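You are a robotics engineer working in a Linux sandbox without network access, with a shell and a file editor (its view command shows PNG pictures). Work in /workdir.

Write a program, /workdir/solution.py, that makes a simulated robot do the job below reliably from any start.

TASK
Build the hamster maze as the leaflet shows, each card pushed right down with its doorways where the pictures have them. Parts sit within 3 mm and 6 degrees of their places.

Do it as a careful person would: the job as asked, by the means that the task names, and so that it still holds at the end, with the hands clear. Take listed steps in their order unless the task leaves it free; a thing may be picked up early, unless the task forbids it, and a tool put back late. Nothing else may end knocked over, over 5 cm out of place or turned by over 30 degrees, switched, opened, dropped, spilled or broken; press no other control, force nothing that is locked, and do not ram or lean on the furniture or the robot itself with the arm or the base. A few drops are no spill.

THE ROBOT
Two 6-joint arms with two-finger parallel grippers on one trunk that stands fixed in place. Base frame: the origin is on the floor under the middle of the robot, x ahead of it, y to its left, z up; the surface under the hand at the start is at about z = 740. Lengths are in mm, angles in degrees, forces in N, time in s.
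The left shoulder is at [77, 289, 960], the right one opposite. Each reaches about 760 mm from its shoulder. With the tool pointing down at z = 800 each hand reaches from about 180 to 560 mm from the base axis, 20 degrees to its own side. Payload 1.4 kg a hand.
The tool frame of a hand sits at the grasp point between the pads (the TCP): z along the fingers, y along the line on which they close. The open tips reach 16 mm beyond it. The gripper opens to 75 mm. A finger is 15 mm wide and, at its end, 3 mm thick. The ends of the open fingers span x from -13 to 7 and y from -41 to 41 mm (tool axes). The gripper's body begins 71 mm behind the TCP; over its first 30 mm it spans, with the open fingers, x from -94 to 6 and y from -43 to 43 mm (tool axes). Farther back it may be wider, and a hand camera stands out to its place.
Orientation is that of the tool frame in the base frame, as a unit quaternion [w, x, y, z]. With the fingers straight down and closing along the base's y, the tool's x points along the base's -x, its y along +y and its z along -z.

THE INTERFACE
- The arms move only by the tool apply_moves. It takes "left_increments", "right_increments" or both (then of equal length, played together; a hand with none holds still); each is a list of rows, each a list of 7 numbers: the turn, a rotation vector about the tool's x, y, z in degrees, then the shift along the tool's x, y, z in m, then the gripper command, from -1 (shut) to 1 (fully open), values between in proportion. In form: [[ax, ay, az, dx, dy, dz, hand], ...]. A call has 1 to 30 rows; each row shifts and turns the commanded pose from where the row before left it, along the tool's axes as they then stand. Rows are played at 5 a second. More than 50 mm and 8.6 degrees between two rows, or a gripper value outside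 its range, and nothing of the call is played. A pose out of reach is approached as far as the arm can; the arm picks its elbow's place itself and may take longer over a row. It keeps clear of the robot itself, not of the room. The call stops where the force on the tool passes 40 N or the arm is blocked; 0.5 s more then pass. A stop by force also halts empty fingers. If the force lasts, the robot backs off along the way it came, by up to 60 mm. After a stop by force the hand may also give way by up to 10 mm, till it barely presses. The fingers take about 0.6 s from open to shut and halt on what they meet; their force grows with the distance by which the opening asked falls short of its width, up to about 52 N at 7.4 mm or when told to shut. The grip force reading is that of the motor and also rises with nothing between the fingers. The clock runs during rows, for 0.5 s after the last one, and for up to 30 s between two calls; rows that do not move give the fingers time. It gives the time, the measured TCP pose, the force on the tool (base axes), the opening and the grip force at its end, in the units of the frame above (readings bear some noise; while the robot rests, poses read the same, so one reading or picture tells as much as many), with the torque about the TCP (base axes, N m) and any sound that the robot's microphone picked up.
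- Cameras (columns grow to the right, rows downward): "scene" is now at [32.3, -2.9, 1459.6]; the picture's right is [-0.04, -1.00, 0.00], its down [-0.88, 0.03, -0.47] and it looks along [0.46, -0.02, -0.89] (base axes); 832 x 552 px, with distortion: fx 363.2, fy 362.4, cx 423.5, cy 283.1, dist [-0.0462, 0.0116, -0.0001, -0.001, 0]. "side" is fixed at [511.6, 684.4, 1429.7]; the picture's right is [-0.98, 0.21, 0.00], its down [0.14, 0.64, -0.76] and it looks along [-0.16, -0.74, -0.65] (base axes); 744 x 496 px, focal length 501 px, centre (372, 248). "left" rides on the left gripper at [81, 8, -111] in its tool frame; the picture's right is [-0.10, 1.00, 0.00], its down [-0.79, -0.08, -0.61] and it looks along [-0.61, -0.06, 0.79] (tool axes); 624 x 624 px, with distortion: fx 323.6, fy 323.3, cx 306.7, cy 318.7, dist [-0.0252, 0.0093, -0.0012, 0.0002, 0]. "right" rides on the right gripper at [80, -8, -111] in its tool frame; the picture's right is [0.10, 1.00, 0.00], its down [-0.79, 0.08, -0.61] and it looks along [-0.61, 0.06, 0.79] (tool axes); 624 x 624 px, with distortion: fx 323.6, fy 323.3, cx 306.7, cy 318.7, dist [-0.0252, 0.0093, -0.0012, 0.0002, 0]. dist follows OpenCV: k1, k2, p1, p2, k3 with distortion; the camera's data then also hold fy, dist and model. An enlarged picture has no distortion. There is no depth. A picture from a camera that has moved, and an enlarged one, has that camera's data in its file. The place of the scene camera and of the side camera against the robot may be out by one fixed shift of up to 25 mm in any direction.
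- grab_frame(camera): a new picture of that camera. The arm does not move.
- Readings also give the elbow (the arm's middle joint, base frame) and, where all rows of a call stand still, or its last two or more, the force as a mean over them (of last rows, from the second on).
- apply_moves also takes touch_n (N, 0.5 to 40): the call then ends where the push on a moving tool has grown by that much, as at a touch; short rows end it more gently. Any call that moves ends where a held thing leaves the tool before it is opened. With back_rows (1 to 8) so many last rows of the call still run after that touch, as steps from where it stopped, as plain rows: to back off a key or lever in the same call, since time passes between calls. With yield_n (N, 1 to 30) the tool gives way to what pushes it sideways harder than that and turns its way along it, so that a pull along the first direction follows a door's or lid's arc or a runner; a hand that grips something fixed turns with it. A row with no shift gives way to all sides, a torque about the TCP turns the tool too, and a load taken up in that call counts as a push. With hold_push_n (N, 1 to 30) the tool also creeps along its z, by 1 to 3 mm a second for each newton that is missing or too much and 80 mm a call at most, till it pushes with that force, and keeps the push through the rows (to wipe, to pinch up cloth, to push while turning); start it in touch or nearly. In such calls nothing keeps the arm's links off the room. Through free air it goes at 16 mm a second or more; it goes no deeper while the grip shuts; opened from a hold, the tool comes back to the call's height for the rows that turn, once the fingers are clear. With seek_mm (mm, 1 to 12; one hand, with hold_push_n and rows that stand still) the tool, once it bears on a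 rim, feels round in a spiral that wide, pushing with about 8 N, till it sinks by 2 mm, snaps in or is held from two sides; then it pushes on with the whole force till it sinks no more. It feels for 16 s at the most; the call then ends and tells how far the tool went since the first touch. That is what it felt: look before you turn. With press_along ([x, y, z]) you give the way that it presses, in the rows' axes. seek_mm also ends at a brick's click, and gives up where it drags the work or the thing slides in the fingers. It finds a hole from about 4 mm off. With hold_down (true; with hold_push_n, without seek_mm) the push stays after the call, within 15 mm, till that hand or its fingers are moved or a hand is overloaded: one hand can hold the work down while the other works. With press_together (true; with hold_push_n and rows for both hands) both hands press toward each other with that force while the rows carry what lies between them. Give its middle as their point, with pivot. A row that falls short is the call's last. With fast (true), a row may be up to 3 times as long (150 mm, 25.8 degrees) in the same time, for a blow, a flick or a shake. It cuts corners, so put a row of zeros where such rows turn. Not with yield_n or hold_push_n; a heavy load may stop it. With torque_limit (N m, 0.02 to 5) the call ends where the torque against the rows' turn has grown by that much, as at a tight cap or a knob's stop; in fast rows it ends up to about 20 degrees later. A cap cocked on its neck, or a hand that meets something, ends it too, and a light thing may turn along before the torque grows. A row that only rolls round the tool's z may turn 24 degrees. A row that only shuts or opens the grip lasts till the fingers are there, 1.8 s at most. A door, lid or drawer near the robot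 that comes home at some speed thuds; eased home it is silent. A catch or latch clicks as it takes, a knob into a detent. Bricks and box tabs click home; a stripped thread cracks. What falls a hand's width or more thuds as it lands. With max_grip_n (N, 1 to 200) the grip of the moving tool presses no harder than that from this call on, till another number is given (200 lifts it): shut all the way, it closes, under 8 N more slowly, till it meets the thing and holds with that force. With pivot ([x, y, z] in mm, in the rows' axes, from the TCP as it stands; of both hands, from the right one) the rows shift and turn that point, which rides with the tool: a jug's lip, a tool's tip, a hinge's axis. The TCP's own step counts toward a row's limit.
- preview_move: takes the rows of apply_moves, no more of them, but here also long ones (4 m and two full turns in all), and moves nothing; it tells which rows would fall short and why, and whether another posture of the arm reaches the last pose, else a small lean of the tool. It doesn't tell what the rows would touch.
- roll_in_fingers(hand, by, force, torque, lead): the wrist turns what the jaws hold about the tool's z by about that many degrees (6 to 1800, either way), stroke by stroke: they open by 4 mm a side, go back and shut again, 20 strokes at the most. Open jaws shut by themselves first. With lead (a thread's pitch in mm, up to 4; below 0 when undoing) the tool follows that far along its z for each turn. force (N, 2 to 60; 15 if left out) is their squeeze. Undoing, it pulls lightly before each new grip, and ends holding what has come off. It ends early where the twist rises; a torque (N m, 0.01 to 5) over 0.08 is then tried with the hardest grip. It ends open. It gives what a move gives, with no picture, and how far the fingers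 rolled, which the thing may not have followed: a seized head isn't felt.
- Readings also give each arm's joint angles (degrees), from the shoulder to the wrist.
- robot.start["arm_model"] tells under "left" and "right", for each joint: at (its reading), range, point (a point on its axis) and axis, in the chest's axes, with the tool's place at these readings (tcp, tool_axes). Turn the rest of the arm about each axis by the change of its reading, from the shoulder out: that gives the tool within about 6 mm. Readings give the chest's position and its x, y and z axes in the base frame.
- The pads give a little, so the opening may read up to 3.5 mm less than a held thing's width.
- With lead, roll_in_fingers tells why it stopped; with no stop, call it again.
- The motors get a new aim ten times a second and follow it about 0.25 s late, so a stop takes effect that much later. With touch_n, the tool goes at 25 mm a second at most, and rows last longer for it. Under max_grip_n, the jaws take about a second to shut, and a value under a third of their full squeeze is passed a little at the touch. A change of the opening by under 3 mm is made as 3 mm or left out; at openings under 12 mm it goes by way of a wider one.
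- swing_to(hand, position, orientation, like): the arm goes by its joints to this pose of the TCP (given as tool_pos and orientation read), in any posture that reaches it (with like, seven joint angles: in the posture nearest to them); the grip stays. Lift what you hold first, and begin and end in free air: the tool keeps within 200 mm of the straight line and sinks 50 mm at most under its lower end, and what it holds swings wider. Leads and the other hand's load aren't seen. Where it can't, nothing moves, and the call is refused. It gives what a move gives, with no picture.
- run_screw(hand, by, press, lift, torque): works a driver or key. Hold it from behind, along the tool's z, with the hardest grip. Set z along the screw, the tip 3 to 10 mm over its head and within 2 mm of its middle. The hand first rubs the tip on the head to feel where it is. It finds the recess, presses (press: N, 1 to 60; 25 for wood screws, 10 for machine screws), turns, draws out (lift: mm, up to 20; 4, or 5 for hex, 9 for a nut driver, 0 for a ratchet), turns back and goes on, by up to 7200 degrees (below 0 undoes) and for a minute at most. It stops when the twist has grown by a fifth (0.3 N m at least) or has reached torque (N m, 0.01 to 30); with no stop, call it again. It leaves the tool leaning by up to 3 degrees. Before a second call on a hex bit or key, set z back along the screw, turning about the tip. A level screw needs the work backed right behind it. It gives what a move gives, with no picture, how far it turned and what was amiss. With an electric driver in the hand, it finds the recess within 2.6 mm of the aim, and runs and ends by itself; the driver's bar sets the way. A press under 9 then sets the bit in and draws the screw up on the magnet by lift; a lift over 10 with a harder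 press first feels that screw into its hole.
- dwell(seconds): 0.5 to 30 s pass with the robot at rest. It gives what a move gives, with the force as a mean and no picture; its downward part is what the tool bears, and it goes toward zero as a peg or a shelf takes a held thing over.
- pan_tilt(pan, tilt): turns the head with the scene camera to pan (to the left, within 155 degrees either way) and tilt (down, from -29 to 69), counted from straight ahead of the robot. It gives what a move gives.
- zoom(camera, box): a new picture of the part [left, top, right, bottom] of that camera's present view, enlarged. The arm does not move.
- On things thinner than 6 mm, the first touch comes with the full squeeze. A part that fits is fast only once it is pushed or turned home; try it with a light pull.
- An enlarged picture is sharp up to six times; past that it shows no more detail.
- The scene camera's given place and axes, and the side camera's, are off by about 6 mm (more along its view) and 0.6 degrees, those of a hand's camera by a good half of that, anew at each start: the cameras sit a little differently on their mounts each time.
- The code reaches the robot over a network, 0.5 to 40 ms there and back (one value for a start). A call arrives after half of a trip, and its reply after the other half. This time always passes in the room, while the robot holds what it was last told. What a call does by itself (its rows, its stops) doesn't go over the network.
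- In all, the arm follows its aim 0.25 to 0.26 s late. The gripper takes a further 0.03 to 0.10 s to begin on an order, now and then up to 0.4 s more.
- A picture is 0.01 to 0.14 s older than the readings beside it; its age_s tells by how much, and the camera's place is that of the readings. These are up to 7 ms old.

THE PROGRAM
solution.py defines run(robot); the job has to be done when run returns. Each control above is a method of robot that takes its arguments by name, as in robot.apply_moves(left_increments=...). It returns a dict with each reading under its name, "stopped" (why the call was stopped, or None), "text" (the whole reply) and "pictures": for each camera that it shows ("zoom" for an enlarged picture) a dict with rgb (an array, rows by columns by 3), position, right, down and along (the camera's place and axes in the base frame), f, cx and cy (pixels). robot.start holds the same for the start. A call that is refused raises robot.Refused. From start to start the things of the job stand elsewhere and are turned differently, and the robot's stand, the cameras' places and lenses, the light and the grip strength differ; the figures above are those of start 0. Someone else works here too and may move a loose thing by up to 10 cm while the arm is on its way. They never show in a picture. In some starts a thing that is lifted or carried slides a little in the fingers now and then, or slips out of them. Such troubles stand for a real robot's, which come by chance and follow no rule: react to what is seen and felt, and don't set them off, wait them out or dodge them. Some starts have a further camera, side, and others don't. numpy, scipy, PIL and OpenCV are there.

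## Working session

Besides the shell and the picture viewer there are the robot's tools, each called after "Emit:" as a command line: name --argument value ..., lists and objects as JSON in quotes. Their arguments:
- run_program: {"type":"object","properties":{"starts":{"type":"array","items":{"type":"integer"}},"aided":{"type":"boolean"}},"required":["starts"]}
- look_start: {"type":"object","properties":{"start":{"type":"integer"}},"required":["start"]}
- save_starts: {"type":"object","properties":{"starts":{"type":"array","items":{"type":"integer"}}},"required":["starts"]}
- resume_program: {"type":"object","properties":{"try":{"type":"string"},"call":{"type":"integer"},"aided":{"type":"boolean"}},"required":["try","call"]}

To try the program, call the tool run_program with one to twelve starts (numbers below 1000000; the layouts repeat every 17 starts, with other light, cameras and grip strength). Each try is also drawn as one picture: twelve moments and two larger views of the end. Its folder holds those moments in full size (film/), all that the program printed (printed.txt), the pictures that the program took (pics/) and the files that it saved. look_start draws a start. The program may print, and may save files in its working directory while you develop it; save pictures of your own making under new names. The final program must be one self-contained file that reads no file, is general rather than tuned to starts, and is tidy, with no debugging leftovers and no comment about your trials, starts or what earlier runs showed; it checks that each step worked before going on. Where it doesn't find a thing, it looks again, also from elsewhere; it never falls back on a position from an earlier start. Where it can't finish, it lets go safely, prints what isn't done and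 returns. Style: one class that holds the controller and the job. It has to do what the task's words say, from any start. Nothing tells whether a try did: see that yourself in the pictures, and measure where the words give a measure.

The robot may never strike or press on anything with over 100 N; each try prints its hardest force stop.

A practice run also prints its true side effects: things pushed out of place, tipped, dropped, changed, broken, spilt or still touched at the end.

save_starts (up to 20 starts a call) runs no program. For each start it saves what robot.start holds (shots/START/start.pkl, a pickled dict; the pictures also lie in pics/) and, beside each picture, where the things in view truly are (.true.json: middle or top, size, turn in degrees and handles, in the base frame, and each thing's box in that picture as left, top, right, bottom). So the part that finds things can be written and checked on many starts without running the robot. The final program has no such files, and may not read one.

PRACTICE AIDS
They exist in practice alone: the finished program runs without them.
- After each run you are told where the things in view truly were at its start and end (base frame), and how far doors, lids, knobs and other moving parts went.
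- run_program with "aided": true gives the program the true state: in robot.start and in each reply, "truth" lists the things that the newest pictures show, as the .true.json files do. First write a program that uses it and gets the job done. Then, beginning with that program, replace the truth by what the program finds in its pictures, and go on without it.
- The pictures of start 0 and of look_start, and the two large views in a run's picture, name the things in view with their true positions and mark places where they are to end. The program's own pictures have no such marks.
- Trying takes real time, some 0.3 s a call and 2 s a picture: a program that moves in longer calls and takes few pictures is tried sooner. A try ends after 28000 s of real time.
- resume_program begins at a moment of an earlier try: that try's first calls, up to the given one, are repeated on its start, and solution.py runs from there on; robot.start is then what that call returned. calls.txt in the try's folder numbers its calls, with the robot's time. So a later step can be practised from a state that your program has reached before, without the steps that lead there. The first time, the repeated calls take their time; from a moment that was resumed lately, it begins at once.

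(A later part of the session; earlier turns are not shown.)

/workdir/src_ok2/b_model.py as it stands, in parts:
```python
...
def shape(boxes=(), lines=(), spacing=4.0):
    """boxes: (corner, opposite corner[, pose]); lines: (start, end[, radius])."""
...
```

Emit:
run_program --starts '[222,223,224,225,226,227,228,229,230,231,232,233]'

```text
start 222: the program ran to its end; ended at 1134 s after 763 calls; force stops 0; side effects: none; picture: runs/045_start222/film.png
truly, at the start (base frame, mm): striped hurdle middle [361.0, 447.0, 766.0], turned -127.0 degrees; striped hurdle middle [499.0, 442.0, 766.0], turned 37.0 degrees; purple treat cup middle [424.0, 406.0, 768.0], turned 125.0 degrees; blue maze card middle [388.0, 250.0, 785.0], turned 0.0 degrees; yellow maze card middle [388.0, 312.0, 785.0], turned 0.0 degrees; pink maze card middle [408.0, -172.0, 785.0], turned 0.0 degrees; white maze card middle [408.0, -224.0, 785.0], turned 0.0 degrees; orange maze card middle [408.0, -120.0, 785.0], turned 0.0 degrees; green start gate middle [448.0, -285.0, 795.0], turned -90.0 degrees; red goal gate middle [373.0, -285.0, 795.0], turned -90.0 degrees; black maze flag middle [473.0, 386.0, 814.0], turned -90.0 degrees
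truly, at the end (base frame, mm): striped hurdle middle [373.0, -33.0, 772.0], turned 91.0 degrees; striped hurdle middle [373.0, 154.0, 772.0], turned -91.0 degrees; purple treat cup middle [436.0, -33.0, 774.0], turned 100.0 degrees; blue maze card middle [342.0, 60.0, 791.0], turned -90.0 degrees; yellow maze card middle [404.0, 60.0, 791.0], turned -90.0 degrees; pink maze card middle [373.0, 122.0, 791.0], turned 0.0 degrees; white maze card middle [373.0, 60.0, 791.0], turned 0.0 degrees; orange maze card middle [374.0, -2.0, 791.0], turned 0.0 degrees; green start gate middle [275.0, 153.0, 801.0], turned -90.0 degrees; red goal gate middle [472.0, -33.0, 801.0], turned -90.0 degrees; black maze flag middle [478.0, 11.0, 820.0], turned -90.0 degrees; mini soy flask middle [751.0, 265.0, 1435.0], turned -90.0 degrees
The maze is built.

start 223: the program ran to its end; ended at 1343 s after 872 calls; force stops 0; side effects: none; picture: runs/045_start223/film.png
truly, at the start (base frame, mm): striped hurdle middle [315.0, 241.0, 762.0], turned 17.0 degrees; striped hurdle middle [541.0, 393.0, 766.0], turned -129.0 degrees; purple treat cup middle [481.0, 395.0, 768.0], turned 69.0 degrees; blue maze card middle [488.0, 200.0, 785.0], turned 0.0 degrees; yellow maze card middle [488.0, 262.0, 785.0], turned 0.0 degrees; pink maze card middle [508.0, -222.0, 785.0], turned 0.0 degrees; white maze card middle [508.0, -274.0, 785.0], turned 0.0 degrees; orange maze card middle [508.0, -170.0, 785.0], turned 0.0 degrees; green start gate middle [548.0, -335.0, 795.0], turned -90.0 degrees; red goal gate middle [473.0, -335.0, 795.0], turned -90.0 degrees; black maze flag middle [573.0, 337.0, 814.0], turned -90.0 degrees; maze base middle [473.0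, 10.0, 788.0], turned -90.0 degrees; hamster maze kit board middle [473.0, 10.0, 758.0], turned -90.0 degrees
truly, at the end (base frame, mm): striped hurdle middle [472.0, -83.0, 772.0], turned -90.0 degrees; striped hurdle middle [472.0, 103.0, 772.0], turned 90.0 degrees; purple treat cup middle [535.0, -82.0, 774.0], turned 51.0 degrees; blue maze card middle [441.0, 10.0, 791.0], turned -90.0 degrees; yellow maze card middle [503.0, 10.0, 791.0], turned -90.0 degrees; pink maze card middle [472.0, 73.0, 791.0], turned 0.0 degrees; white maze card middle [472.0, 10.0, 791.0], turned 0.0 degrees; orange maze card middle [473.0, -51.0, 791.0], turned 0.0 degrees; green start gate middle [374.0, 103.0, 801.0], turned -90.0 degrees; red goal gate middle [571.0, -82.0, 801.0], turned -90.0 degrees; black maze flag middle [578.0, -39.0, 820.0], turned -90.0 degrees
The maze is built.

start 224: the program ran to its end; ended at 1185 s after 782 calls; force stops 0; side effects: none; picture: runs/045_start224/film.png
truly, at the start (base frame, mm): striped hurdle middle [283.0, 306.0, 766.0], turned -61.0 degrees; striped hurdle middle [413.0, 229.0, 766.0], turned -27.0 degrees; purple treat cup middle [374.0, 418.0, 751.0], turned 50.0 degrees; blue maze card middle [438.0, 200.0, 785.0], turned 0.0 degrees; yellow maze card middle [438.0, 262.0, 785.0], turned 0.0 degrees; pink maze card middle [458.0, -222.0, 785.0], turned 0.0 degrees; white maze card middle [458.0, -274.0, 785.0], turned 0.0 degrees; orange maze card middle [458.0, -170.0, 785.0], turned 0.0 degrees; green start gate middle [498.0, -335.0, 795.0], turned -90.0 degrees; red goal gate middle [423.0, -335.0, 795.0], turned -90.0 degrees; black maze flag middle [523.0, 337.0, 814.0], turned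 -90.0 degrees
truly, at the end (base frame, mm): striped hurdle middle [422.0, 104.0, 772.0], turned 90.0 degrees; striped hurdle middle [422.0, -82.0, 772.0], turned -90.0 degrees; purple treat cup middle [484.0, -84.0, 774.0], turned -180.0 degrees; blue maze card middle [392.0, 10.0, 791.0], turned -90.0 degrees; yellow maze card middle [454.0, 10.0, 791.0], turned -90.0 degrees; pink maze card middle [423.0, 72.0, 791.0], turned 0.0 degrees; white maze card middle [423.0, 10.0, 791.0], turned 0.0 degrees; orange maze card middle [422.0, -52.0, 791.0], turned 0.0 degrees; green start gate middle [324.0, 103.0, 801.0], turned -90.0 degrees; red goal gate middle [521.0, -83.0, 801.0], turned -90.0 degrees; black maze flag middle [528.0, -40.0, 820.0], turned -89.0 degrees
The maze is built.

start 225: the program ran to its end; ended at 1118 s after 767 calls; force stops 0; side effects: none; picture: runs/045_start225/film.png
truly, at the start (base frame, mm): striped hurdle middle [275.0, 342.0, 766.0], turned 81.0 degrees; striped hurdle middle [416.0, 337.0, 766.0], turned -152.0 degrees; purple treat cup middle [372.0, 273.0, 768.0], turned 89.0 degrees; blue maze card middle [388.0, 150.0, 785.0], turned 0.0 degrees; yellow maze card middle [388.0, 212.0, 785.0], turned 0.0 degrees; pink maze card middle [408.0, -272.0, 785.0], turned 0.0 degrees; white maze card middle [408.0, -324.0, 785.0], turned 0.0 degrees; orange maze card middle [408.0, -220.0, 785.0], turned 0.0 degrees; green start gate middle [448.0, -385.0, 795.0], turned -90.0 degrees; red goal gate middle [373.0, -385.0, 795.0], turned -90.0 degrees; black maze flag middle [473.0, 286.0, 814.0], turned -90.0 degrees; maze base middle [373.0, -40.0, 788.0], turned -90.0 degrees; hamster maze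 kit board middle [373.0, -40.0, 758.0], turned -90.0 degrees; hamster maze leaflet middle [655.0, 40.0, 873.0], turned -93.0 degrees
truly, at the end (base frame, mm): striped hurdle middle [373.0, -132.0, 772.0], turned -90.0 degrees; striped hurdle middle [373.0, 53.0, 772.0], turned 90.0 degrees; purple treat cup middle [436.0, -133.0, 774.0], turned 105.0 degrees; blue maze card middle [342.0, -40.0, 791.0], turned -90.0 degrees; yellow maze card middle [404.0, -40.0, 791.0], turned -90.0 degrees; pink maze card middle [373.0, 22.0, 791.0], turned 0.0 degrees; white maze card middle [373.0, -39.0, 791.0], turned 0.0 degrees; orange maze card middle [373.0, -102.0, 791.0], turned 0.0 degrees; green start gate middle [274.0, 53.0, 801.0], turned -90.0 degrees; red goal gate middle [472.0, -133.0, 801.0], turned -90.0 degrees; black maze flag middle [479.0, -89.0, 820.0], turned -88.0 degrees; mini soy flask middle [751.0, 165.0, 1435.0], turned -90.0 degrees
The maze is built.

start 226: the program ran to its end; ended at 1697 s after 1084 calls; force stops 0; side effects: none; picture: runs/045_start226/film.png
truly, at the start (base frame, mm): striped hurdle middle [635.0, 414.0, 746.0], turned 89.0 degrees; striped hurdle middle [426.0, 378.0, 766.0], turned -172.0 degrees; purple treat cup middle [561.0, 470.0, 751.0], turned -175.0 degrees; blue maze card middle [488.0, 250.0, 785.0], turned 0.0 degrees; yellow maze card middle [488.0, 312.0, 785.0], turned 0.0 degrees; pink maze card middle [508.0, -172.0, 785.0], turned 0.0 degrees; white maze card middle [508.0, -224.0, 785.0], turned 0.0 degrees; orange maze card middle [508.0, -120.0, 785.0], turned 0.0 degrees; green start gate middle [548.0, -285.0, 795.0], turned -90.0 degrees; red goal gate middle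 [473.0, -285.0, 795.0], turned -90.0 degrees; black maze flag middle [573.0, 387.0, 814.0], turned -90.0 degrees
truly, at the end (base frame, mm): striped hurdle middle [474.0, 153.0, 772.0], turned -90.0 degrees; striped hurdle middle [472.0, -33.0, 772.0], turned 90.0 degrees; purple treat cup middle [536.0, -33.0, 774.0], turned -160.0 degrees; blue maze card middle [443.0, 60.0, 791.0], turned -90.0 degrees; yellow maze card middle [505.0, 59.0, 791.0], turned -90.0 degrees; pink maze card middle [474.0, 122.0, 791.0], turned 0.0 degrees; white maze card middle [473.0, 60.0, 791.0], turned 0.0 degrees; orange maze card middle [473.0, -2.0, 791.0], turned -1.0 degrees; green start gate middle [376.0, 154.0, 801.0], turned -90.0 degrees; red goal gate middle [571.0, -34.0, 801.0], turned -90.0 degrees; black maze flag middle [578.0, 9.0, 820.0], turned -91.0 degrees
Trying anew, as the red gate is not in its seat
Trying anew, as the red gate is not to be found
Trying anew, as the red gate is not in its seat
The maze is built.

start 227: the program ran to its end; ended at 1274 s after 824 calls; force stops 0; side effects: none; picture: runs/045_start227/film.png
truly, at the start (base frame, mm): striped hurdle middle [455.0, 425.0, 766.0], turned -56.0 degrees; striped hurdle middle [492.0, 491.0, 766.0], turned 157.0 degrees; purple treat cup middle [300.0, 469.0, 755.0], turned 88.0 degrees; blue maze card middle [488.0, 300.0, 785.0], turned 0.0 degrees; yellow maze card middle [488.0, 362.0, 785.0], turned 0.0 degrees; pink maze card middle [508.0, -122.0, 785.0], turned 0.0 degrees; white maze card middle [508.0, -174.0, 785.0], turned 0.0 degrees; orange maze card middle [508.0, -70.0, 785.0], turned 0.0 degrees; green start gate middle [548.0, -235.0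, 795.0], turned -90.0 degrees; red goal gate middle [473.0, -235.0, 795.0], turned -90.0 degrees; black maze flag middle [573.0, 437.0, 814.0], turned -90.0 degrees; maze base middle [473.0, 110.0, 788.0], turned -90.0 degrees; hamster maze kit board middle [473.0, 110.0, 758.0], turned -90.0 degrees
truly, at the end (base frame, mm): striped hurdle middle [474.0, 203.0, 772.0], turned 90.0 degrees; striped hurdle middle [473.0, 18.0, 772.0], turned 90.0 degrees; purple treat cup middle [534.0, 17.0, 774.0], turned -143.0 degrees; blue maze card middle [443.0, 110.0, 791.0], turned -90.0 degrees; yellow maze card middle [505.0, 110.0, 791.0], turned -90.0 degrees; pink maze card middle [474.0, 172.0, 791.0], turned 0.0 degrees; white maze card middle [474.0, 110.0, 791.0], turned 0.0 degrees; orange maze card middle [473.0, 48.0, 791.0], turned 0.0 degrees; green start gate middle [375.0, 204.0, 801.0], turned -90.0 degrees; red goal gate middle [571.0, 17.0, 801.0], turned -90.0 degrees; black maze flag middle [579.0, 60.0, 820.0], turned -89.0 degrees
The maze is built.

start 228: the program ran to its end; ended at 1457 s after 928 calls; force stops 0; side effects: none; picture: runs/045_start228/film.png
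truly, at the start (base frame, mm): striped hurdle middle [331.0, 346.0, 766.0], turned -107.0 degrees; striped hurdle middle [259.0, 38.0, 746.0], turned 104.0 degrees; purple treat cup middle [456.0, 429.0, 755.0], turned -5.0 degrees; blue maze card middle [438.0, 200.0, 785.0], turned 0.0 degrees; yellow maze card middle [438.0, 262.0, 785.0], turned 0.0 degrees; pink maze card middle [458.0, -222.0, 785.0], turned 0.0 degrees; white maze card middle [458.0, -274.0, 785.0], turned 0.0 degrees; orange maze card middle [458.0, -170.0, 785.0], turned 0.0 degrees; green start gate middle [498.0, -335.0, 795.0], turned -90.0 degrees; red goal gate middle [423.0, -335.0, 795.0], turned -90.0 degrees; black maze flag middle [523.0, 337.0, 814.0], turned -90.0 degrees; maze base middle [423.0, 10.0, 788.0], turned -90.0 degrees; hamster maze kit board middle [423.0, 10.0, 758.0], turned -90.0 degrees
truly, at the end (base frame, mm): striped hurdle middle [423.0, 104.0, 772.0], turned 90.0 degrees; striped hurdle middle [423.0, -83.0, 772.0], turned 90.0 degrees; purple treat cup middle [487.0, -83.0, 774.0], turned -161.0 degrees; blue maze card middle [392.0, 10.0, 791.0], turned -90.0 degrees; yellow maze card middle [454.0, 10.0, 791.0], turned -90.0 degrees; pink maze card middle [423.0, 73.0, 791.0], turned 0.0 degrees; white maze card middle [423.0, 10.0, 791.0], turned 0.0 degrees; orange maze card middle [423.0, -52.0, 791.0], turned 0.0 degrees; green start gate middle [325.0, 103.0, 801.0], turned -90.0 degrees; red goal gate middle [522.0, -82.0, 801.0], turned -90.0 degrees; black maze flag middle [528.0, -38.0, 820.0], turned -90.0 degrees; mini soy flask middle [801.0, 215.0, 1435.0], turned -90.0 degrees
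Trying anew, as the left hurdle is not where it was
The maze is built.

start 229: the program ran to its end; ended at 1491 s after 916 calls; force stops 0; side effects: none; picture: runs/045_start229/film.png
truly, at the start (base frame, mm): striped hurdle middle [391.0, 406.0, 766.0], turned -110.0 degrees; striped hurdle middle [205.0, 143.0, 746.0], turned 64.0 degrees; purple treat cup middle [206.0, 304.0, 755.0], turned -91.0 degrees; blue maze card middle [388.0, 250.0, 785.0], turned 0.0 degrees; yellow maze card middle [388.0, 312.0, 785.0], turned 0.0 degrees; pink maze card middle [408.0, -172.0, 785.0], turned 0.0 degrees; white maze card middle [408.0, -224.0, 785.0], turned 0.0 degrees; orange maze card middle [408.0, -120.0, 785.0], turned 0.0 degrees; green start gate middle [448.0, -285.0, 795.0], turned -90.0 degrees; red goal gate middle [373.0, -285.0, 795.0], turned -90.0 degrees; black maze flag middle [473.0, 387.0, 814.0], turned -90.0 degrees; maze base middle [373.0, 60.0, 788.0], turned -90.0 degrees; hamster maze kit board middle [373.0, 60.0, 758.0], turned -90.0 degrees
truly, at the end (base frame, mm): striped hurdle middle [373.0, 153.0, 772.0], turned 90.0 degrees; striped hurdle middle [373.0, -34.0, 772.0], turned 90.0 degrees; purple treat cup middle [436.0, -34.0, 774.0], turned 17.0 degrees; blue maze card middle [342.0, 60.0, 791.0], turned -90.0 degrees; yellow maze card middle [404.0, 60.0, 791.0], turned -90.0 degrees; pink maze card middle [373.0, 122.0, 791.0], turned 0.0 degrees; white maze card middle [373.0, 60.0, 791.0], turned 0.0 degrees; orange maze card middle [373.0, -2.0, 791.0], turned 0.0 degrees; green start gate middle [275.0, 153.0, 801.0], turned -90.0 degrees; red goal gate middle [472.0, -33.0, 801.0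], turned -90.0 degrees; black maze flag middle [478.0, 11.0, 820.0], turned -91.0 degrees
The maze is built.

start 230: the program ran to its end; ended at 1399 s after 893 calls; force stops 0; side effects: none; picture: runs/045_start230/film.png
truly, at the start (base frame, mm): striped hurdle middle [461.0, 237.0, 766.0], turned 175.0 degrees; striped hurdle middle [646.0, 127.0, 766.0], turned 180.0 degrees; purple treat cup middle [495.0, 374.0, 751.0], turned 180.0 degrees; blue maze card middle [538.0, 150.0, 785.0], turned 0.0 degrees; yellow maze card middle [538.0, 212.0, 785.0], turned 0.0 degrees; pink maze card middle [558.0, -272.0, 785.0], turned 0.0 degrees; white maze card middle [558.0, -324.0, 785.0], turned 0.0 degrees; orange maze card middle [558.0, -220.0, 785.0], turned 0.0 degrees; green start gate middle [598.0, -385.0, 795.0], turned -90.0 degrees; red goal gate middle [523.0, -385.0, 795.0], turned -90.0 degrees; black maze flag middle [623.0, 287.0, 814.0], turned -90.0 degrees
truly, at the end (base frame, mm): striped hurdle middle [524.0, -133.0, 772.0], turned 89.0 degrees; striped hurdle middle [523.0, 54.0, 772.0], turned 90.0 degrees; purple treat cup middle [584.0, -133.0, 774.0], turned -163.0 degrees; blue maze card middle [492.0, -40.0, 791.0], turned -90.0 degrees; yellow maze card middle [554.0, -40.0, 791.0], turned -90.0 degrees; pink maze card middle [523.0, 23.0, 791.0], turned 0.0 degrees; white maze card middle [523.0, -39.0, 791.0], turned 0.0 degrees; orange maze card middle [523.0, -102.0, 791.0], turned 0.0 degrees; green start gate middle [424.0, 53.0, 801.0], turned -90.0 degrees; red goal gate middle [622.0, -132.0, 801.0], turned -90.0 degrees; black maze flag middle [629.0, -88.0, 820.0], turned -89.0 degrees
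The maze is built.

start 231: the program ran to its end; ended at 1425 s after 893 calls; force stops 0; side effects: none; picture: runs/045_start231/film.png
truly, at the start (base frame, mm): striped hurdle middle [491.0, 527.0, 749.0], turned -158.0 degrees; striped hurdle middle [226.0, 480.0, 766.0], turned 140.0 degrees; purple treat cup middle [208.0, 423.0, 751.0], turned 103.0 degrees; blue maze card middle [388.0, 300.0, 785.0], turned 0.0 degrees; yellow maze card middle [388.0, 362.0, 785.0], turned 0.0 degrees; pink maze card middle [408.0, -122.0, 785.0], turned 0.0 degrees; white maze card middle [408.0, -174.0, 785.0], turned 0.0 degrees; orange maze card middle [408.0, -70.0, 785.0], turned 0.0 degrees; green start gate middle [448.0, -235.0, 795.0], turned -90.0 degrees; red goal gate middle [373.0, -235.0, 795.0], turned -90.0 degrees; black maze flag middle [473.0, 436.0, 814.0], turned -90.0 degrees
truly, at the end (base frame, mm): striped hurdle middle [374.0, 203.0, 772.0], turned -90.0 degrees; striped hurdle middle [373.0, 17.0, 772.0], turned 90.0 degrees; purple treat cup middle [436.0, 17.0, 774.0], turned -30.0 degrees; blue maze card middle [343.0, 110.0, 791.0], turned -90.0 degrees; yellow maze card middle [405.0, 110.0, 791.0], turned -90.0 degrees; pink maze card middle [373.0, 172.0, 791.0], turned 0.0 degrees; white maze card middle [373.0, 110.0, 791.0], turned 0.0 degrees; orange maze card middle [374.0, 48.0, 791.0], turned 0.0 degrees; green start gate middle [275.0, 203.0, 801.0], turned -90.0 degrees; red goal gate middle [472.0, 17.0, 801.0], turned -90.0 degrees; black maze flag middle [478.0, 61.0, 820.0], turned -91.0 degrees
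The maze is built.

start 232: the program ran to its end; ended at 1285 s after 845 calls; force stops 0; side effects: none; picture: runs/045_start232/film.png
truly, at the start (base frame, mm): striped hurdle middle [390.0, 333.0, 766.0], turned 47.0 degrees; striped hurdle middle [338.0, 326.0, 766.0], turned 121.0 degrees; purple treat cup middle [298.0, 57.0, 755.0], turned 86.0 degrees; blue maze card middle [488.0, 150.0, 785.0], turned 0.0 degrees; yellow maze card middle [488.0, 212.0, 785.0], turned 0.0 degrees; pink maze card middle [508.0, -272.0, 785.0], turned 0.0 degrees; white maze card middle [508.0, -324.0, 785.0], turned 0.0 degrees; orange maze card middle [508.0, -220.0, 785.0], turned 0.0 degrees; green start gate middle [548.0, -385.0, 795.0], turned -90.0 degrees; red goal gate middle [473.0, -385.0, 795.0], turned -90.0 degrees; black maze flag middle [573.0, 287.0, 814.0], turned -90.0 degrees
truly, at the end (base frame, mm): striped hurdle middle [473.0, 54.0, 772.0], turned -90.0 degrees; striped hurdle middle [473.0, -133.0, 772.0], turned 91.0 degrees; purple treat cup middle [536.0, -132.0, 774.0], turned -103.0 degrees; blue maze card middle [442.0, -39.0, 791.0], turned -90.0 degrees; yellow maze card middle [504.0, -39.0, 791.0], turned -90.0 degrees; pink maze card middle [473.0, 22.0, 791.0], turned 0.0 degrees; white maze card middle [473.0, -39.0, 791.0], turned 0.0 degrees; orange maze card middle [473.0, -101.0, 791.0], turned 0.0 degrees; green start gate middle [374.0, 54.0, 801.0], turned -90.0 degrees; red goal gate middle [571.0, -132.0, 801.0], turned -90.0 degrees; black maze flag middle [577.0, -89.0, 820.0], turned -91.0 degrees
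The maze is built.

start 233: the program ran to its end; ended at 1306 s after 842 calls; force stops 0; side effects: none; picture: runs/045_start233/film.png
truly, at the start (base frame, mm): striped hurdle middle [225.0, 449.0, 766.0], turned 103.0 degrees; striped hurdle middle [377.0, 564.0, 746.0], turned 9.0 degrees; purple treat cup middle [236.0, 567.0, 755.0], turned 2.0 degrees; blue maze card middle [388.0, 350.0, 785.0], turned 0.0 degrees; yellow maze card middle [388.0, 412.0, 785.0], turned 0.0 degrees; pink maze card middle [408.0, -72.0, 785.0], turned 0.0 degrees; white maze card middle [408.0, -124.0, 785.0], turned 0.0 degrees; orange maze card middle [408.0, -20.0, 785.0], turned 0.0 degrees; green start gate middle [448.0, -185.0, 795.0], turned -90.0 degrees; red goal gate middle [373.0, -185.0, 795.0], turned -90.0 degrees; black maze flag middle [473.0, 487.0, 814.0], turned -90.0 degrees; maze base middle [373.0, 160.0, 788.0], turned -90.0 degrees; hamster maze kit board middle [373.0, 160.0, 758.0], turned -90.0 degrees; hamster maze leaflet middle [666.0, 169.0, 873.0], turned -84.0 degrees
truly, at the end (base frame, mm): striped hurdle middle [373.0, 253.0, 772.0], turned -90.0 degrees; striped hurdle middle [374.0, 67.0, 772.0], turned 90.0 degrees; purple treat cup middle [436.0, 66.0, 774.0], turned -57.0 degrees; blue maze card middle [342.0, 160.0, 791.0], turned -90.0 degrees; yellow maze card middle [404.0, 160.0, 791.0], turned -90.0 degrees; pink maze card middle [373.0, 222.0, 791.0], turned 0.0 degrees; white maze card middle [374.0, 160.0, 791.0], turned 0.0 degrees; orange maze card middle [373.0, 98.0, 791.0], turned 0.0 degrees; green start gate middle [275.0, 252.0, 801.0], turned -90.0 degrees; red goal gate middle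 [472.0, 67.0, 801.0], turned -90.0 degrees; black maze flag middle [478.0, 111.0, 820.0], turned -91.0 degrees; mini soy flask middle [751.0, 365.0, 1435.0], turned -90.0 degrees
The maze is built.
```

```bash
cd /workdir; md5sum solution.py final_candidate_1.py; cat runs/045_start226/printed.txt; wc -l runs/045_start226/calls.txt; sed -n 800,1084p runs/045_start226/calls.txt | cut -c1-110 | grep -v dwell | head -170
```

```text
794c59c08f0d59beb1341a7782ee0ec5  solution.py
794c59c08f0d59beb1341a7782ee0ec5  final_candidate_1.py
Trying anew, as the red gate is not in its seat
Trying anew, as the red gate is not to be found
Trying anew, as the red gate is not in its seat
The maze is built.
1084 runs/045_start226/calls.txt
800 1247.7 s apply_moves
802 1255.5 s apply_moves
804 1256.5 s grab_frame
805 1258.0 s swing_to
807 1259.0 s grab_frame
808 1266.2 s apply_moves
810 1273.2 s apply_moves
812 1274.3 s grab_frame
813 1275.8 s swing_to
815 1276.8 s grab_frame
816 1282.8 s apply_moves
818 1283.9 s grab_frame
819 1291.9 s apply_moves
821 1299.7 s apply_moves
822 1300.6 s apply_moves
824 1301.6 s grab_frame
825 1303.2 s apply_moves
826 1309.8 s apply_moves
827 1310.7 s apply_moves
829 1318.5 s apply_moves
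830 1321.7 s apply_moves
832 1322.7 s grab_frame
833 1327.1 s apply_moves
835 1328.1 s grab_frame
836 1331.5 s swing_to
838 1334.4 s apply_moves
840 1335.4 s grab_frame
841 1338.5 s swing_to
843 1340.9 s apply_moves
844 1340.9 s grab_frame
845 1345.7 s apply_moves
847 1346.7 s grab_frame
848 1352.4 s apply_moves
850 1353.4 s grab_frame
851 1357.2 s pan_tilt
853 1358.2 s grab_frame
854 1358.4 s zoom
855 1359.5 s swing_to
857 1361.3 s swing_to
859 1363.8 s apply_moves
861 1364.9 s grab_frame
862 1368.4 s apply_moves
864 1370.3 s apply_moves
866 1372.2 s apply_moves
868 1374.6 s apply_moves
870 1376.9 s apply_moves
872 1379.2 s apply_moves
874 1380.3 s grab_frame
875 1383.5 s pan_tilt
877 1384.5 s grab_frame
878 1384.6 s zoom
879 1385.9 s swing_to
881 1388.2 s apply_moves
882 1390.6 s apply_moves
884 1398.2 s apply_moves
885 1401.4 s apply_moves
887 1403.4 s pan_tilt
889 1404.4 s grab_frame
890 1404.5 s zoom
891 1410.4 s apply_moves
893 1411.5 s grab_frame
894 1419.4 s apply_moves
896 1420.4 s grab_frame
897 1421.9 s swing_to
899 1422.9 s grab_frame
900 1429.0 s apply_moves
902 1436.2 s apply_moves
904 1437.3 s grab_frame
905 1443.9 s apply_moves
907 1451.7 s apply_moves
908 1452.6 s apply_moves
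910 1453.6 s grab_frame
911 1457.3 s apply_moves
912 1464.1 s apply_moves
913 1465.8 s apply_moves
915 1466.9 s grab_frame
916 1470.4 s swing_to
918 1472.9 s apply_moves
920 1474.0 s grab_frame
921 1477.2 s swing_to
923 1479.9 s apply_moves
925 1480.9 s grab_frame
926 1484.4 s swing_to
928 1486.1 s swing_to
930 1487.9 s swing_to
932 1489.6 s swing_to
934 1491.3 s swing_to
936 1493.1 s swing_to
938 1495.4 s apply_moves
939 1495.4 s grab_frame
940 1500.7 s apply_moves
942 1501.7 s grab_frame
943 1505.8 s apply_moves
945 1506.8 s grab_frame
946 1510.3 s pan_tilt
948 1511.4 s grab_frame
949 1511.5 s zoom
950 1512.9 s swing_to
952 1514.6 s swing_to
954 1516.4 s swing_to
956 1518.7 s apply_moves
958 1519.7 s grab_frame
959 1523.3 s apply_moves
961 1525.3 s apply_moves
963 1527.3 s apply_moves
965 1529.6 s apply_moves
967 1532.0 s apply_moves
969 1534.3 s apply_moves
971 1536.6 s apply_moves
973 1539.0 s apply_moves
975 1541.3 s apply_moves
977 1543.6 s apply_moves
979 1545.4 s swing_to
981 1547.8 s apply_moves
982 1550.3 s apply_moves
984 1558.0 s apply_moves
985 1561.1 s apply_moves
987 1563.1 s pan_tilt
989 1564.1 s grab_frame
990 1564.2 s zoom
991 1570.7 s apply_moves
993 1571.7 s grab_frame
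994 1573.5 s apply_moves
995 1580.3 s apply_moves
996 1584.1 s apply_moves
998 1585.1 s grab_frame
999 1586.1 s swing_to
1001 1589.6 s apply_moves
1003 1590.7 s grab_frame
1004 1591.7 s swing_to
1006 1594.0 s apply_moves
1008 1595.0 s grab_frame
1009 1597.7 s swing_to
1011 1600.0 s apply_moves
1012 1600.0 s grab_frame
1013 1604.4 s apply_moves
1015 1605.4 s grab_frame
1016 1612.5 s apply_moves
1018 1613.6 s grab_frame
1019 1614.7 s pan_tilt
1021 1615.7 s grab_frame
1022 1615.9 s zoom
1023 1617.1 s swing_to
1025 1620.7 s apply_moves
1027 1621.7 s grab_frame
1028 1624.3 s swing_to
1030 1626.1 s swing_to
1032 1627.8 s swing_to
1034 1628.8 s grab_frame
1035 1631.5 s apply_moves
1037 1633.8 s apply_moves
1039 1636.2 s apply_moves
1041 1637.2 s grab_frame
1042 1638.3 s pan_tilt
1044 1639.3 s grab_frame
1045 1639.5 s zoom
1046 1641.1 s apply_moves
1048 1642.9 s swing_to
1050 1644.6 s swing_to
1052 1645.7 s grab_frame
1053 1648.5 s apply_moves
1055 1650.4 s apply_moves
1057 1652.8 s apply_moves
1059 1655.1 s apply_moves
1061 1657.4 s apply_moves
1063 1659.8 s apply_moves
1065 1661.5 s swing_to
1067 1663.9 s apply_moves
1068 1666.4 s apply_moves
1070 1673.5 s apply_moves
```

View /workdir/runs/045_start226/film.png

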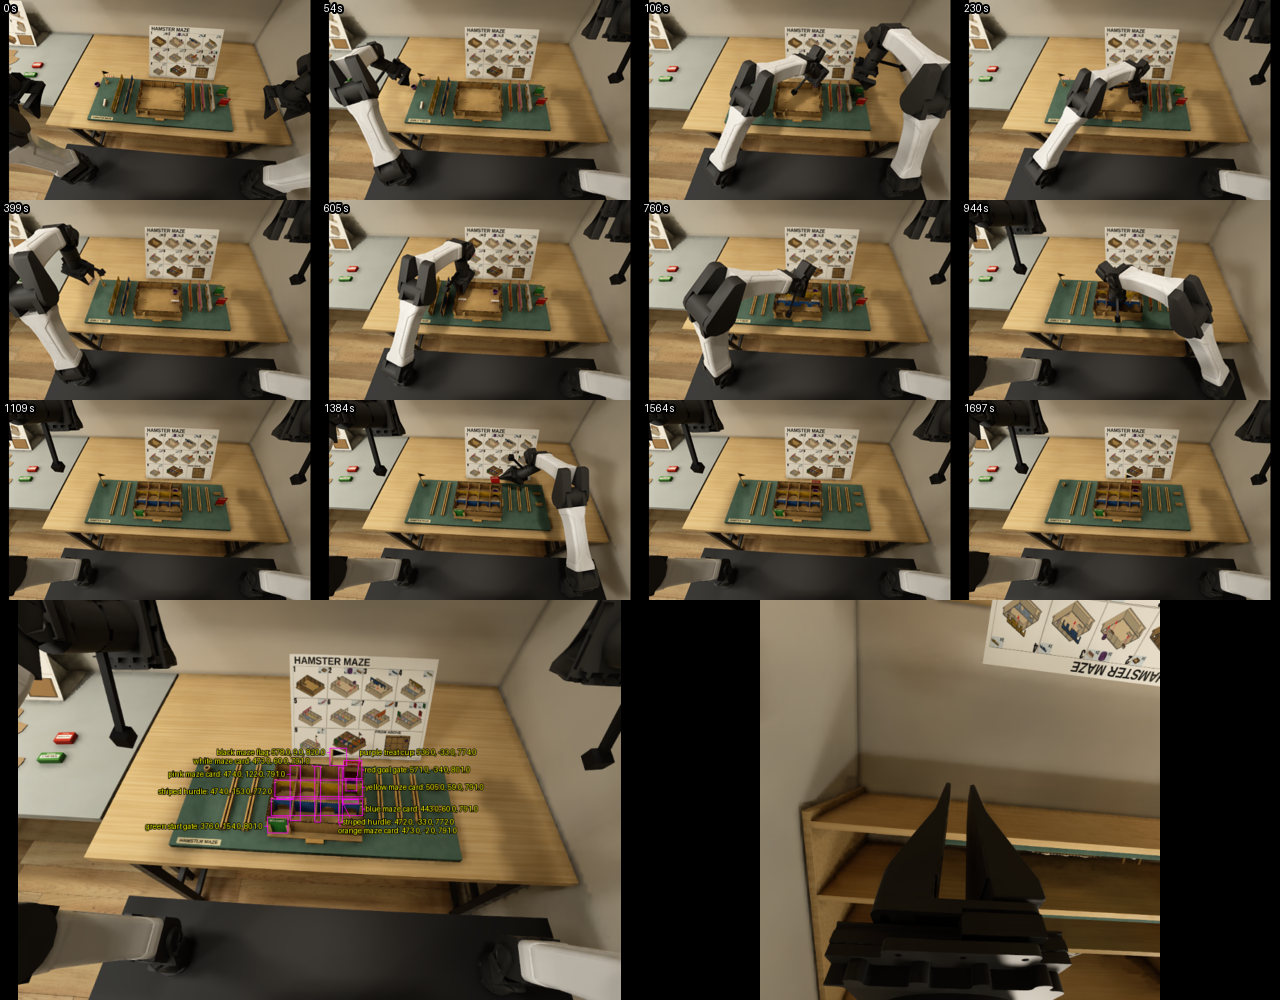

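```bash
cd /workdir; ls runs/045_start226/pics | grep png | awk -F_ '$1>=715' | sort -n | tr '\n' ' '; echo; cat mont.py | head -30; sed -n 690,800p runs/045_start226/calls.txt | grep -v dwell | tr '\n' ';'
```

```text
717_scene.png 718_zoom.png 725_right.png 728_right.png 757_scene.png 758_zoom.png 762_left.png 770_right.png 775_right.png 778_right.png 784_right.png 787_right.png 790_right.png 793_scene.png 794_zoom.png 799_right.png 804_right.png 811_right.png 824_right.png 827_scene.png 828_zoom.png 839_scene.png 840_zoom.png 843_right.png 846_right.png 849_right.png 854_left.png 857_left.png 862_right.png 865_right.png 868_right.png 875_left.png 883_right.png 886_right.png 891_right.png 895_right.png 898_right.png 901_right.png 904_scene.png 905_zoom.png 912_right.png 925_right.png 928_scene.png 929_zoom.png 940_scene.png 941_zoom.png 944_right.png 947_right.png 950_right.png 955_left.png 961_right.png 966_right.png 971_right.png 977_right.png 991_right.png 994_right.png 997_right.png 1000_scene.png 1001_zoom.png 1010_right.png 1041_scene.png 1042_zoom.png 1045_left.png 1050_left.png 1055_left.png 1060_left.png 1064_left.png 1067_left.png 1070_left.png 1073_scene.png 1074_zoom.png 1079_left.png 1086_left.png 1093_left.png 1096_scene.png 1097_zoom.png 1104_left.png 1128_scene.png 1129_zoom.png 1132_left.png 
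import pickle,cv2,numpy as np
ims=[]
for s in range(17):
    d=pickle.load(open(f'shots/{s}/start.pkl','rb'))
    im=d['pictures']['scene']['rgb'][:,:,::-1].copy()
    cv2.putText(im,str(s),(10,40),0,1.2,(0,0,255),2)
    ims.append(im)
    print(s,list(d['pictures']),d['head pan, tilt'],d['chest position'],d['pictures']['scene']['position'],d['pictures']['scene']['f'],d['pictures']['scene']['rgb'].shape,d['pictures']['left']['rgb'].shape,d['pictures']['left']['f'],d['left_tool_pos'],d['right_tool_pos'])
for k in range(3):
    part=ims[k*6:k*6+6]
    while len(part)<6: part.append(np.zeros_like(ims[0]))
    part=[cv2.resize(p,(832,552)) for p in part]
    cv2.imwrite(f'/tmp/m{k}.png',np.vstack([np.hstack(part[i:i+2]) for i in (0,2,4)]))
691 1085.2 s apply_moves;693 1087.5 s apply_moves;695 1089.8 s apply_moves;697 1091.6 s swing_to;699 1094.0 s apply_moves;700 1096.5 s apply_moves;702 1104.1 s apply_moves;703 1105.8 s apply_moves;705 1107.9 s pan_tilt;707 1108.9 s grab_frame;708 1109.0 s zoom;709 1116.1 s apply_moves;710 1117.0 s apply_moves;712 1118.0 s grab_frame;713 1119.7 s apply_moves;714 1126.4 s apply_moves;715 1127.3 s apply_moves;717 1135.1 s apply_moves;718 1136.4 s apply_moves;720 1137.5 s grab_frame;721 1138.4 s swing_to;723 1140.9 s apply_moves;725 1141.9 s grab_frame;726 1144.0 s apply_moves;728 1145.0 s grab_frame;729 1146.0 s swing_to;731 1147.7 s swing_to;733 1150.0 s apply_moves;734 1150.0 s grab_frame;735 1152.3 s apply_moves;737 1153.4 s grab_frame;738 1158.9 s apply_moves;740 1159.9 s grab_frame;741 1163.4 s pan_tilt;743 1164.5 s grab_frame;744 1164.6 s zoom;745 1165.5 s swing_to;747 1167.8 s apply_moves;749 1168.8 s grab_frame;750 1172.2 s swing_to;752 1173.9 s swing_to;754 1174.9 s grab_frame;755 1178.0 s swing_to;757 1179.7 s swing_to;759 1181.5 s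 swing_to;761 1182.5 s grab_frame;762 1185.9 s apply_moves;764 1187.9 s apply_moves;766 1189.8 s apply_moves;768 1192.1 s apply_moves;770 1194.5 s apply_moves;772 1196.8 s apply_moves;774 1197.8 s grab_frame;775 1201.3 s pan_tilt;777 1202.3 s grab_frame;778 1202.4 s zoom;779 1203.7 s swing_to;781 1206.5 s apply_moves;782 1209.0 s apply_moves;784 1216.8 s apply_moves;785 1220.2 s apply_moves;787 1222.2 s pan_tilt;789 1223.2 s grab_frame;790 1223.3 s zoom;791 1229.9 s apply_moves;793 1230.9 s grab_frame;794 1238.2 s apply_moves;796 1239.2 s grab_frame;797 1240.6 s swing_to;799 1241.7 s grab_frame;800 1247.7 s apply_moves;
```

```bash
cd /workdir; python3 - <<'E'
import cv2,numpy as np
d='runs/045_start226/pics/'
names=['794_zoom','828_zoom','840_zoom','843_right','846_right','849_right','854_left','857_left','862_right','865_right','868_right','875_left','929_zoom','941_zoom','944_right','1042_zoom']
ims=[]
for n in names:
    im=cv2.imread(d+n+'.png'); h,w=im.shape[:2]
    s=360/max(h,w); im=cv2.resize(im,None,fx=s,fy=s,interpolation=cv2.INTER_AREA)
    c=np.zeros((360,360,3),np.uint8); c[:im.shape[0],:im.shape[1]]=im
    cv2.putText(c,n,(5,20),0,0.6,(0,255,255),2); ims.append(c)
cv2.imwrite('/tmp/g226.png',np.vstack([np.hstack(ims[i:i+4]) for i in range(0,16,4)]))
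E
```

```text
(no output)
```

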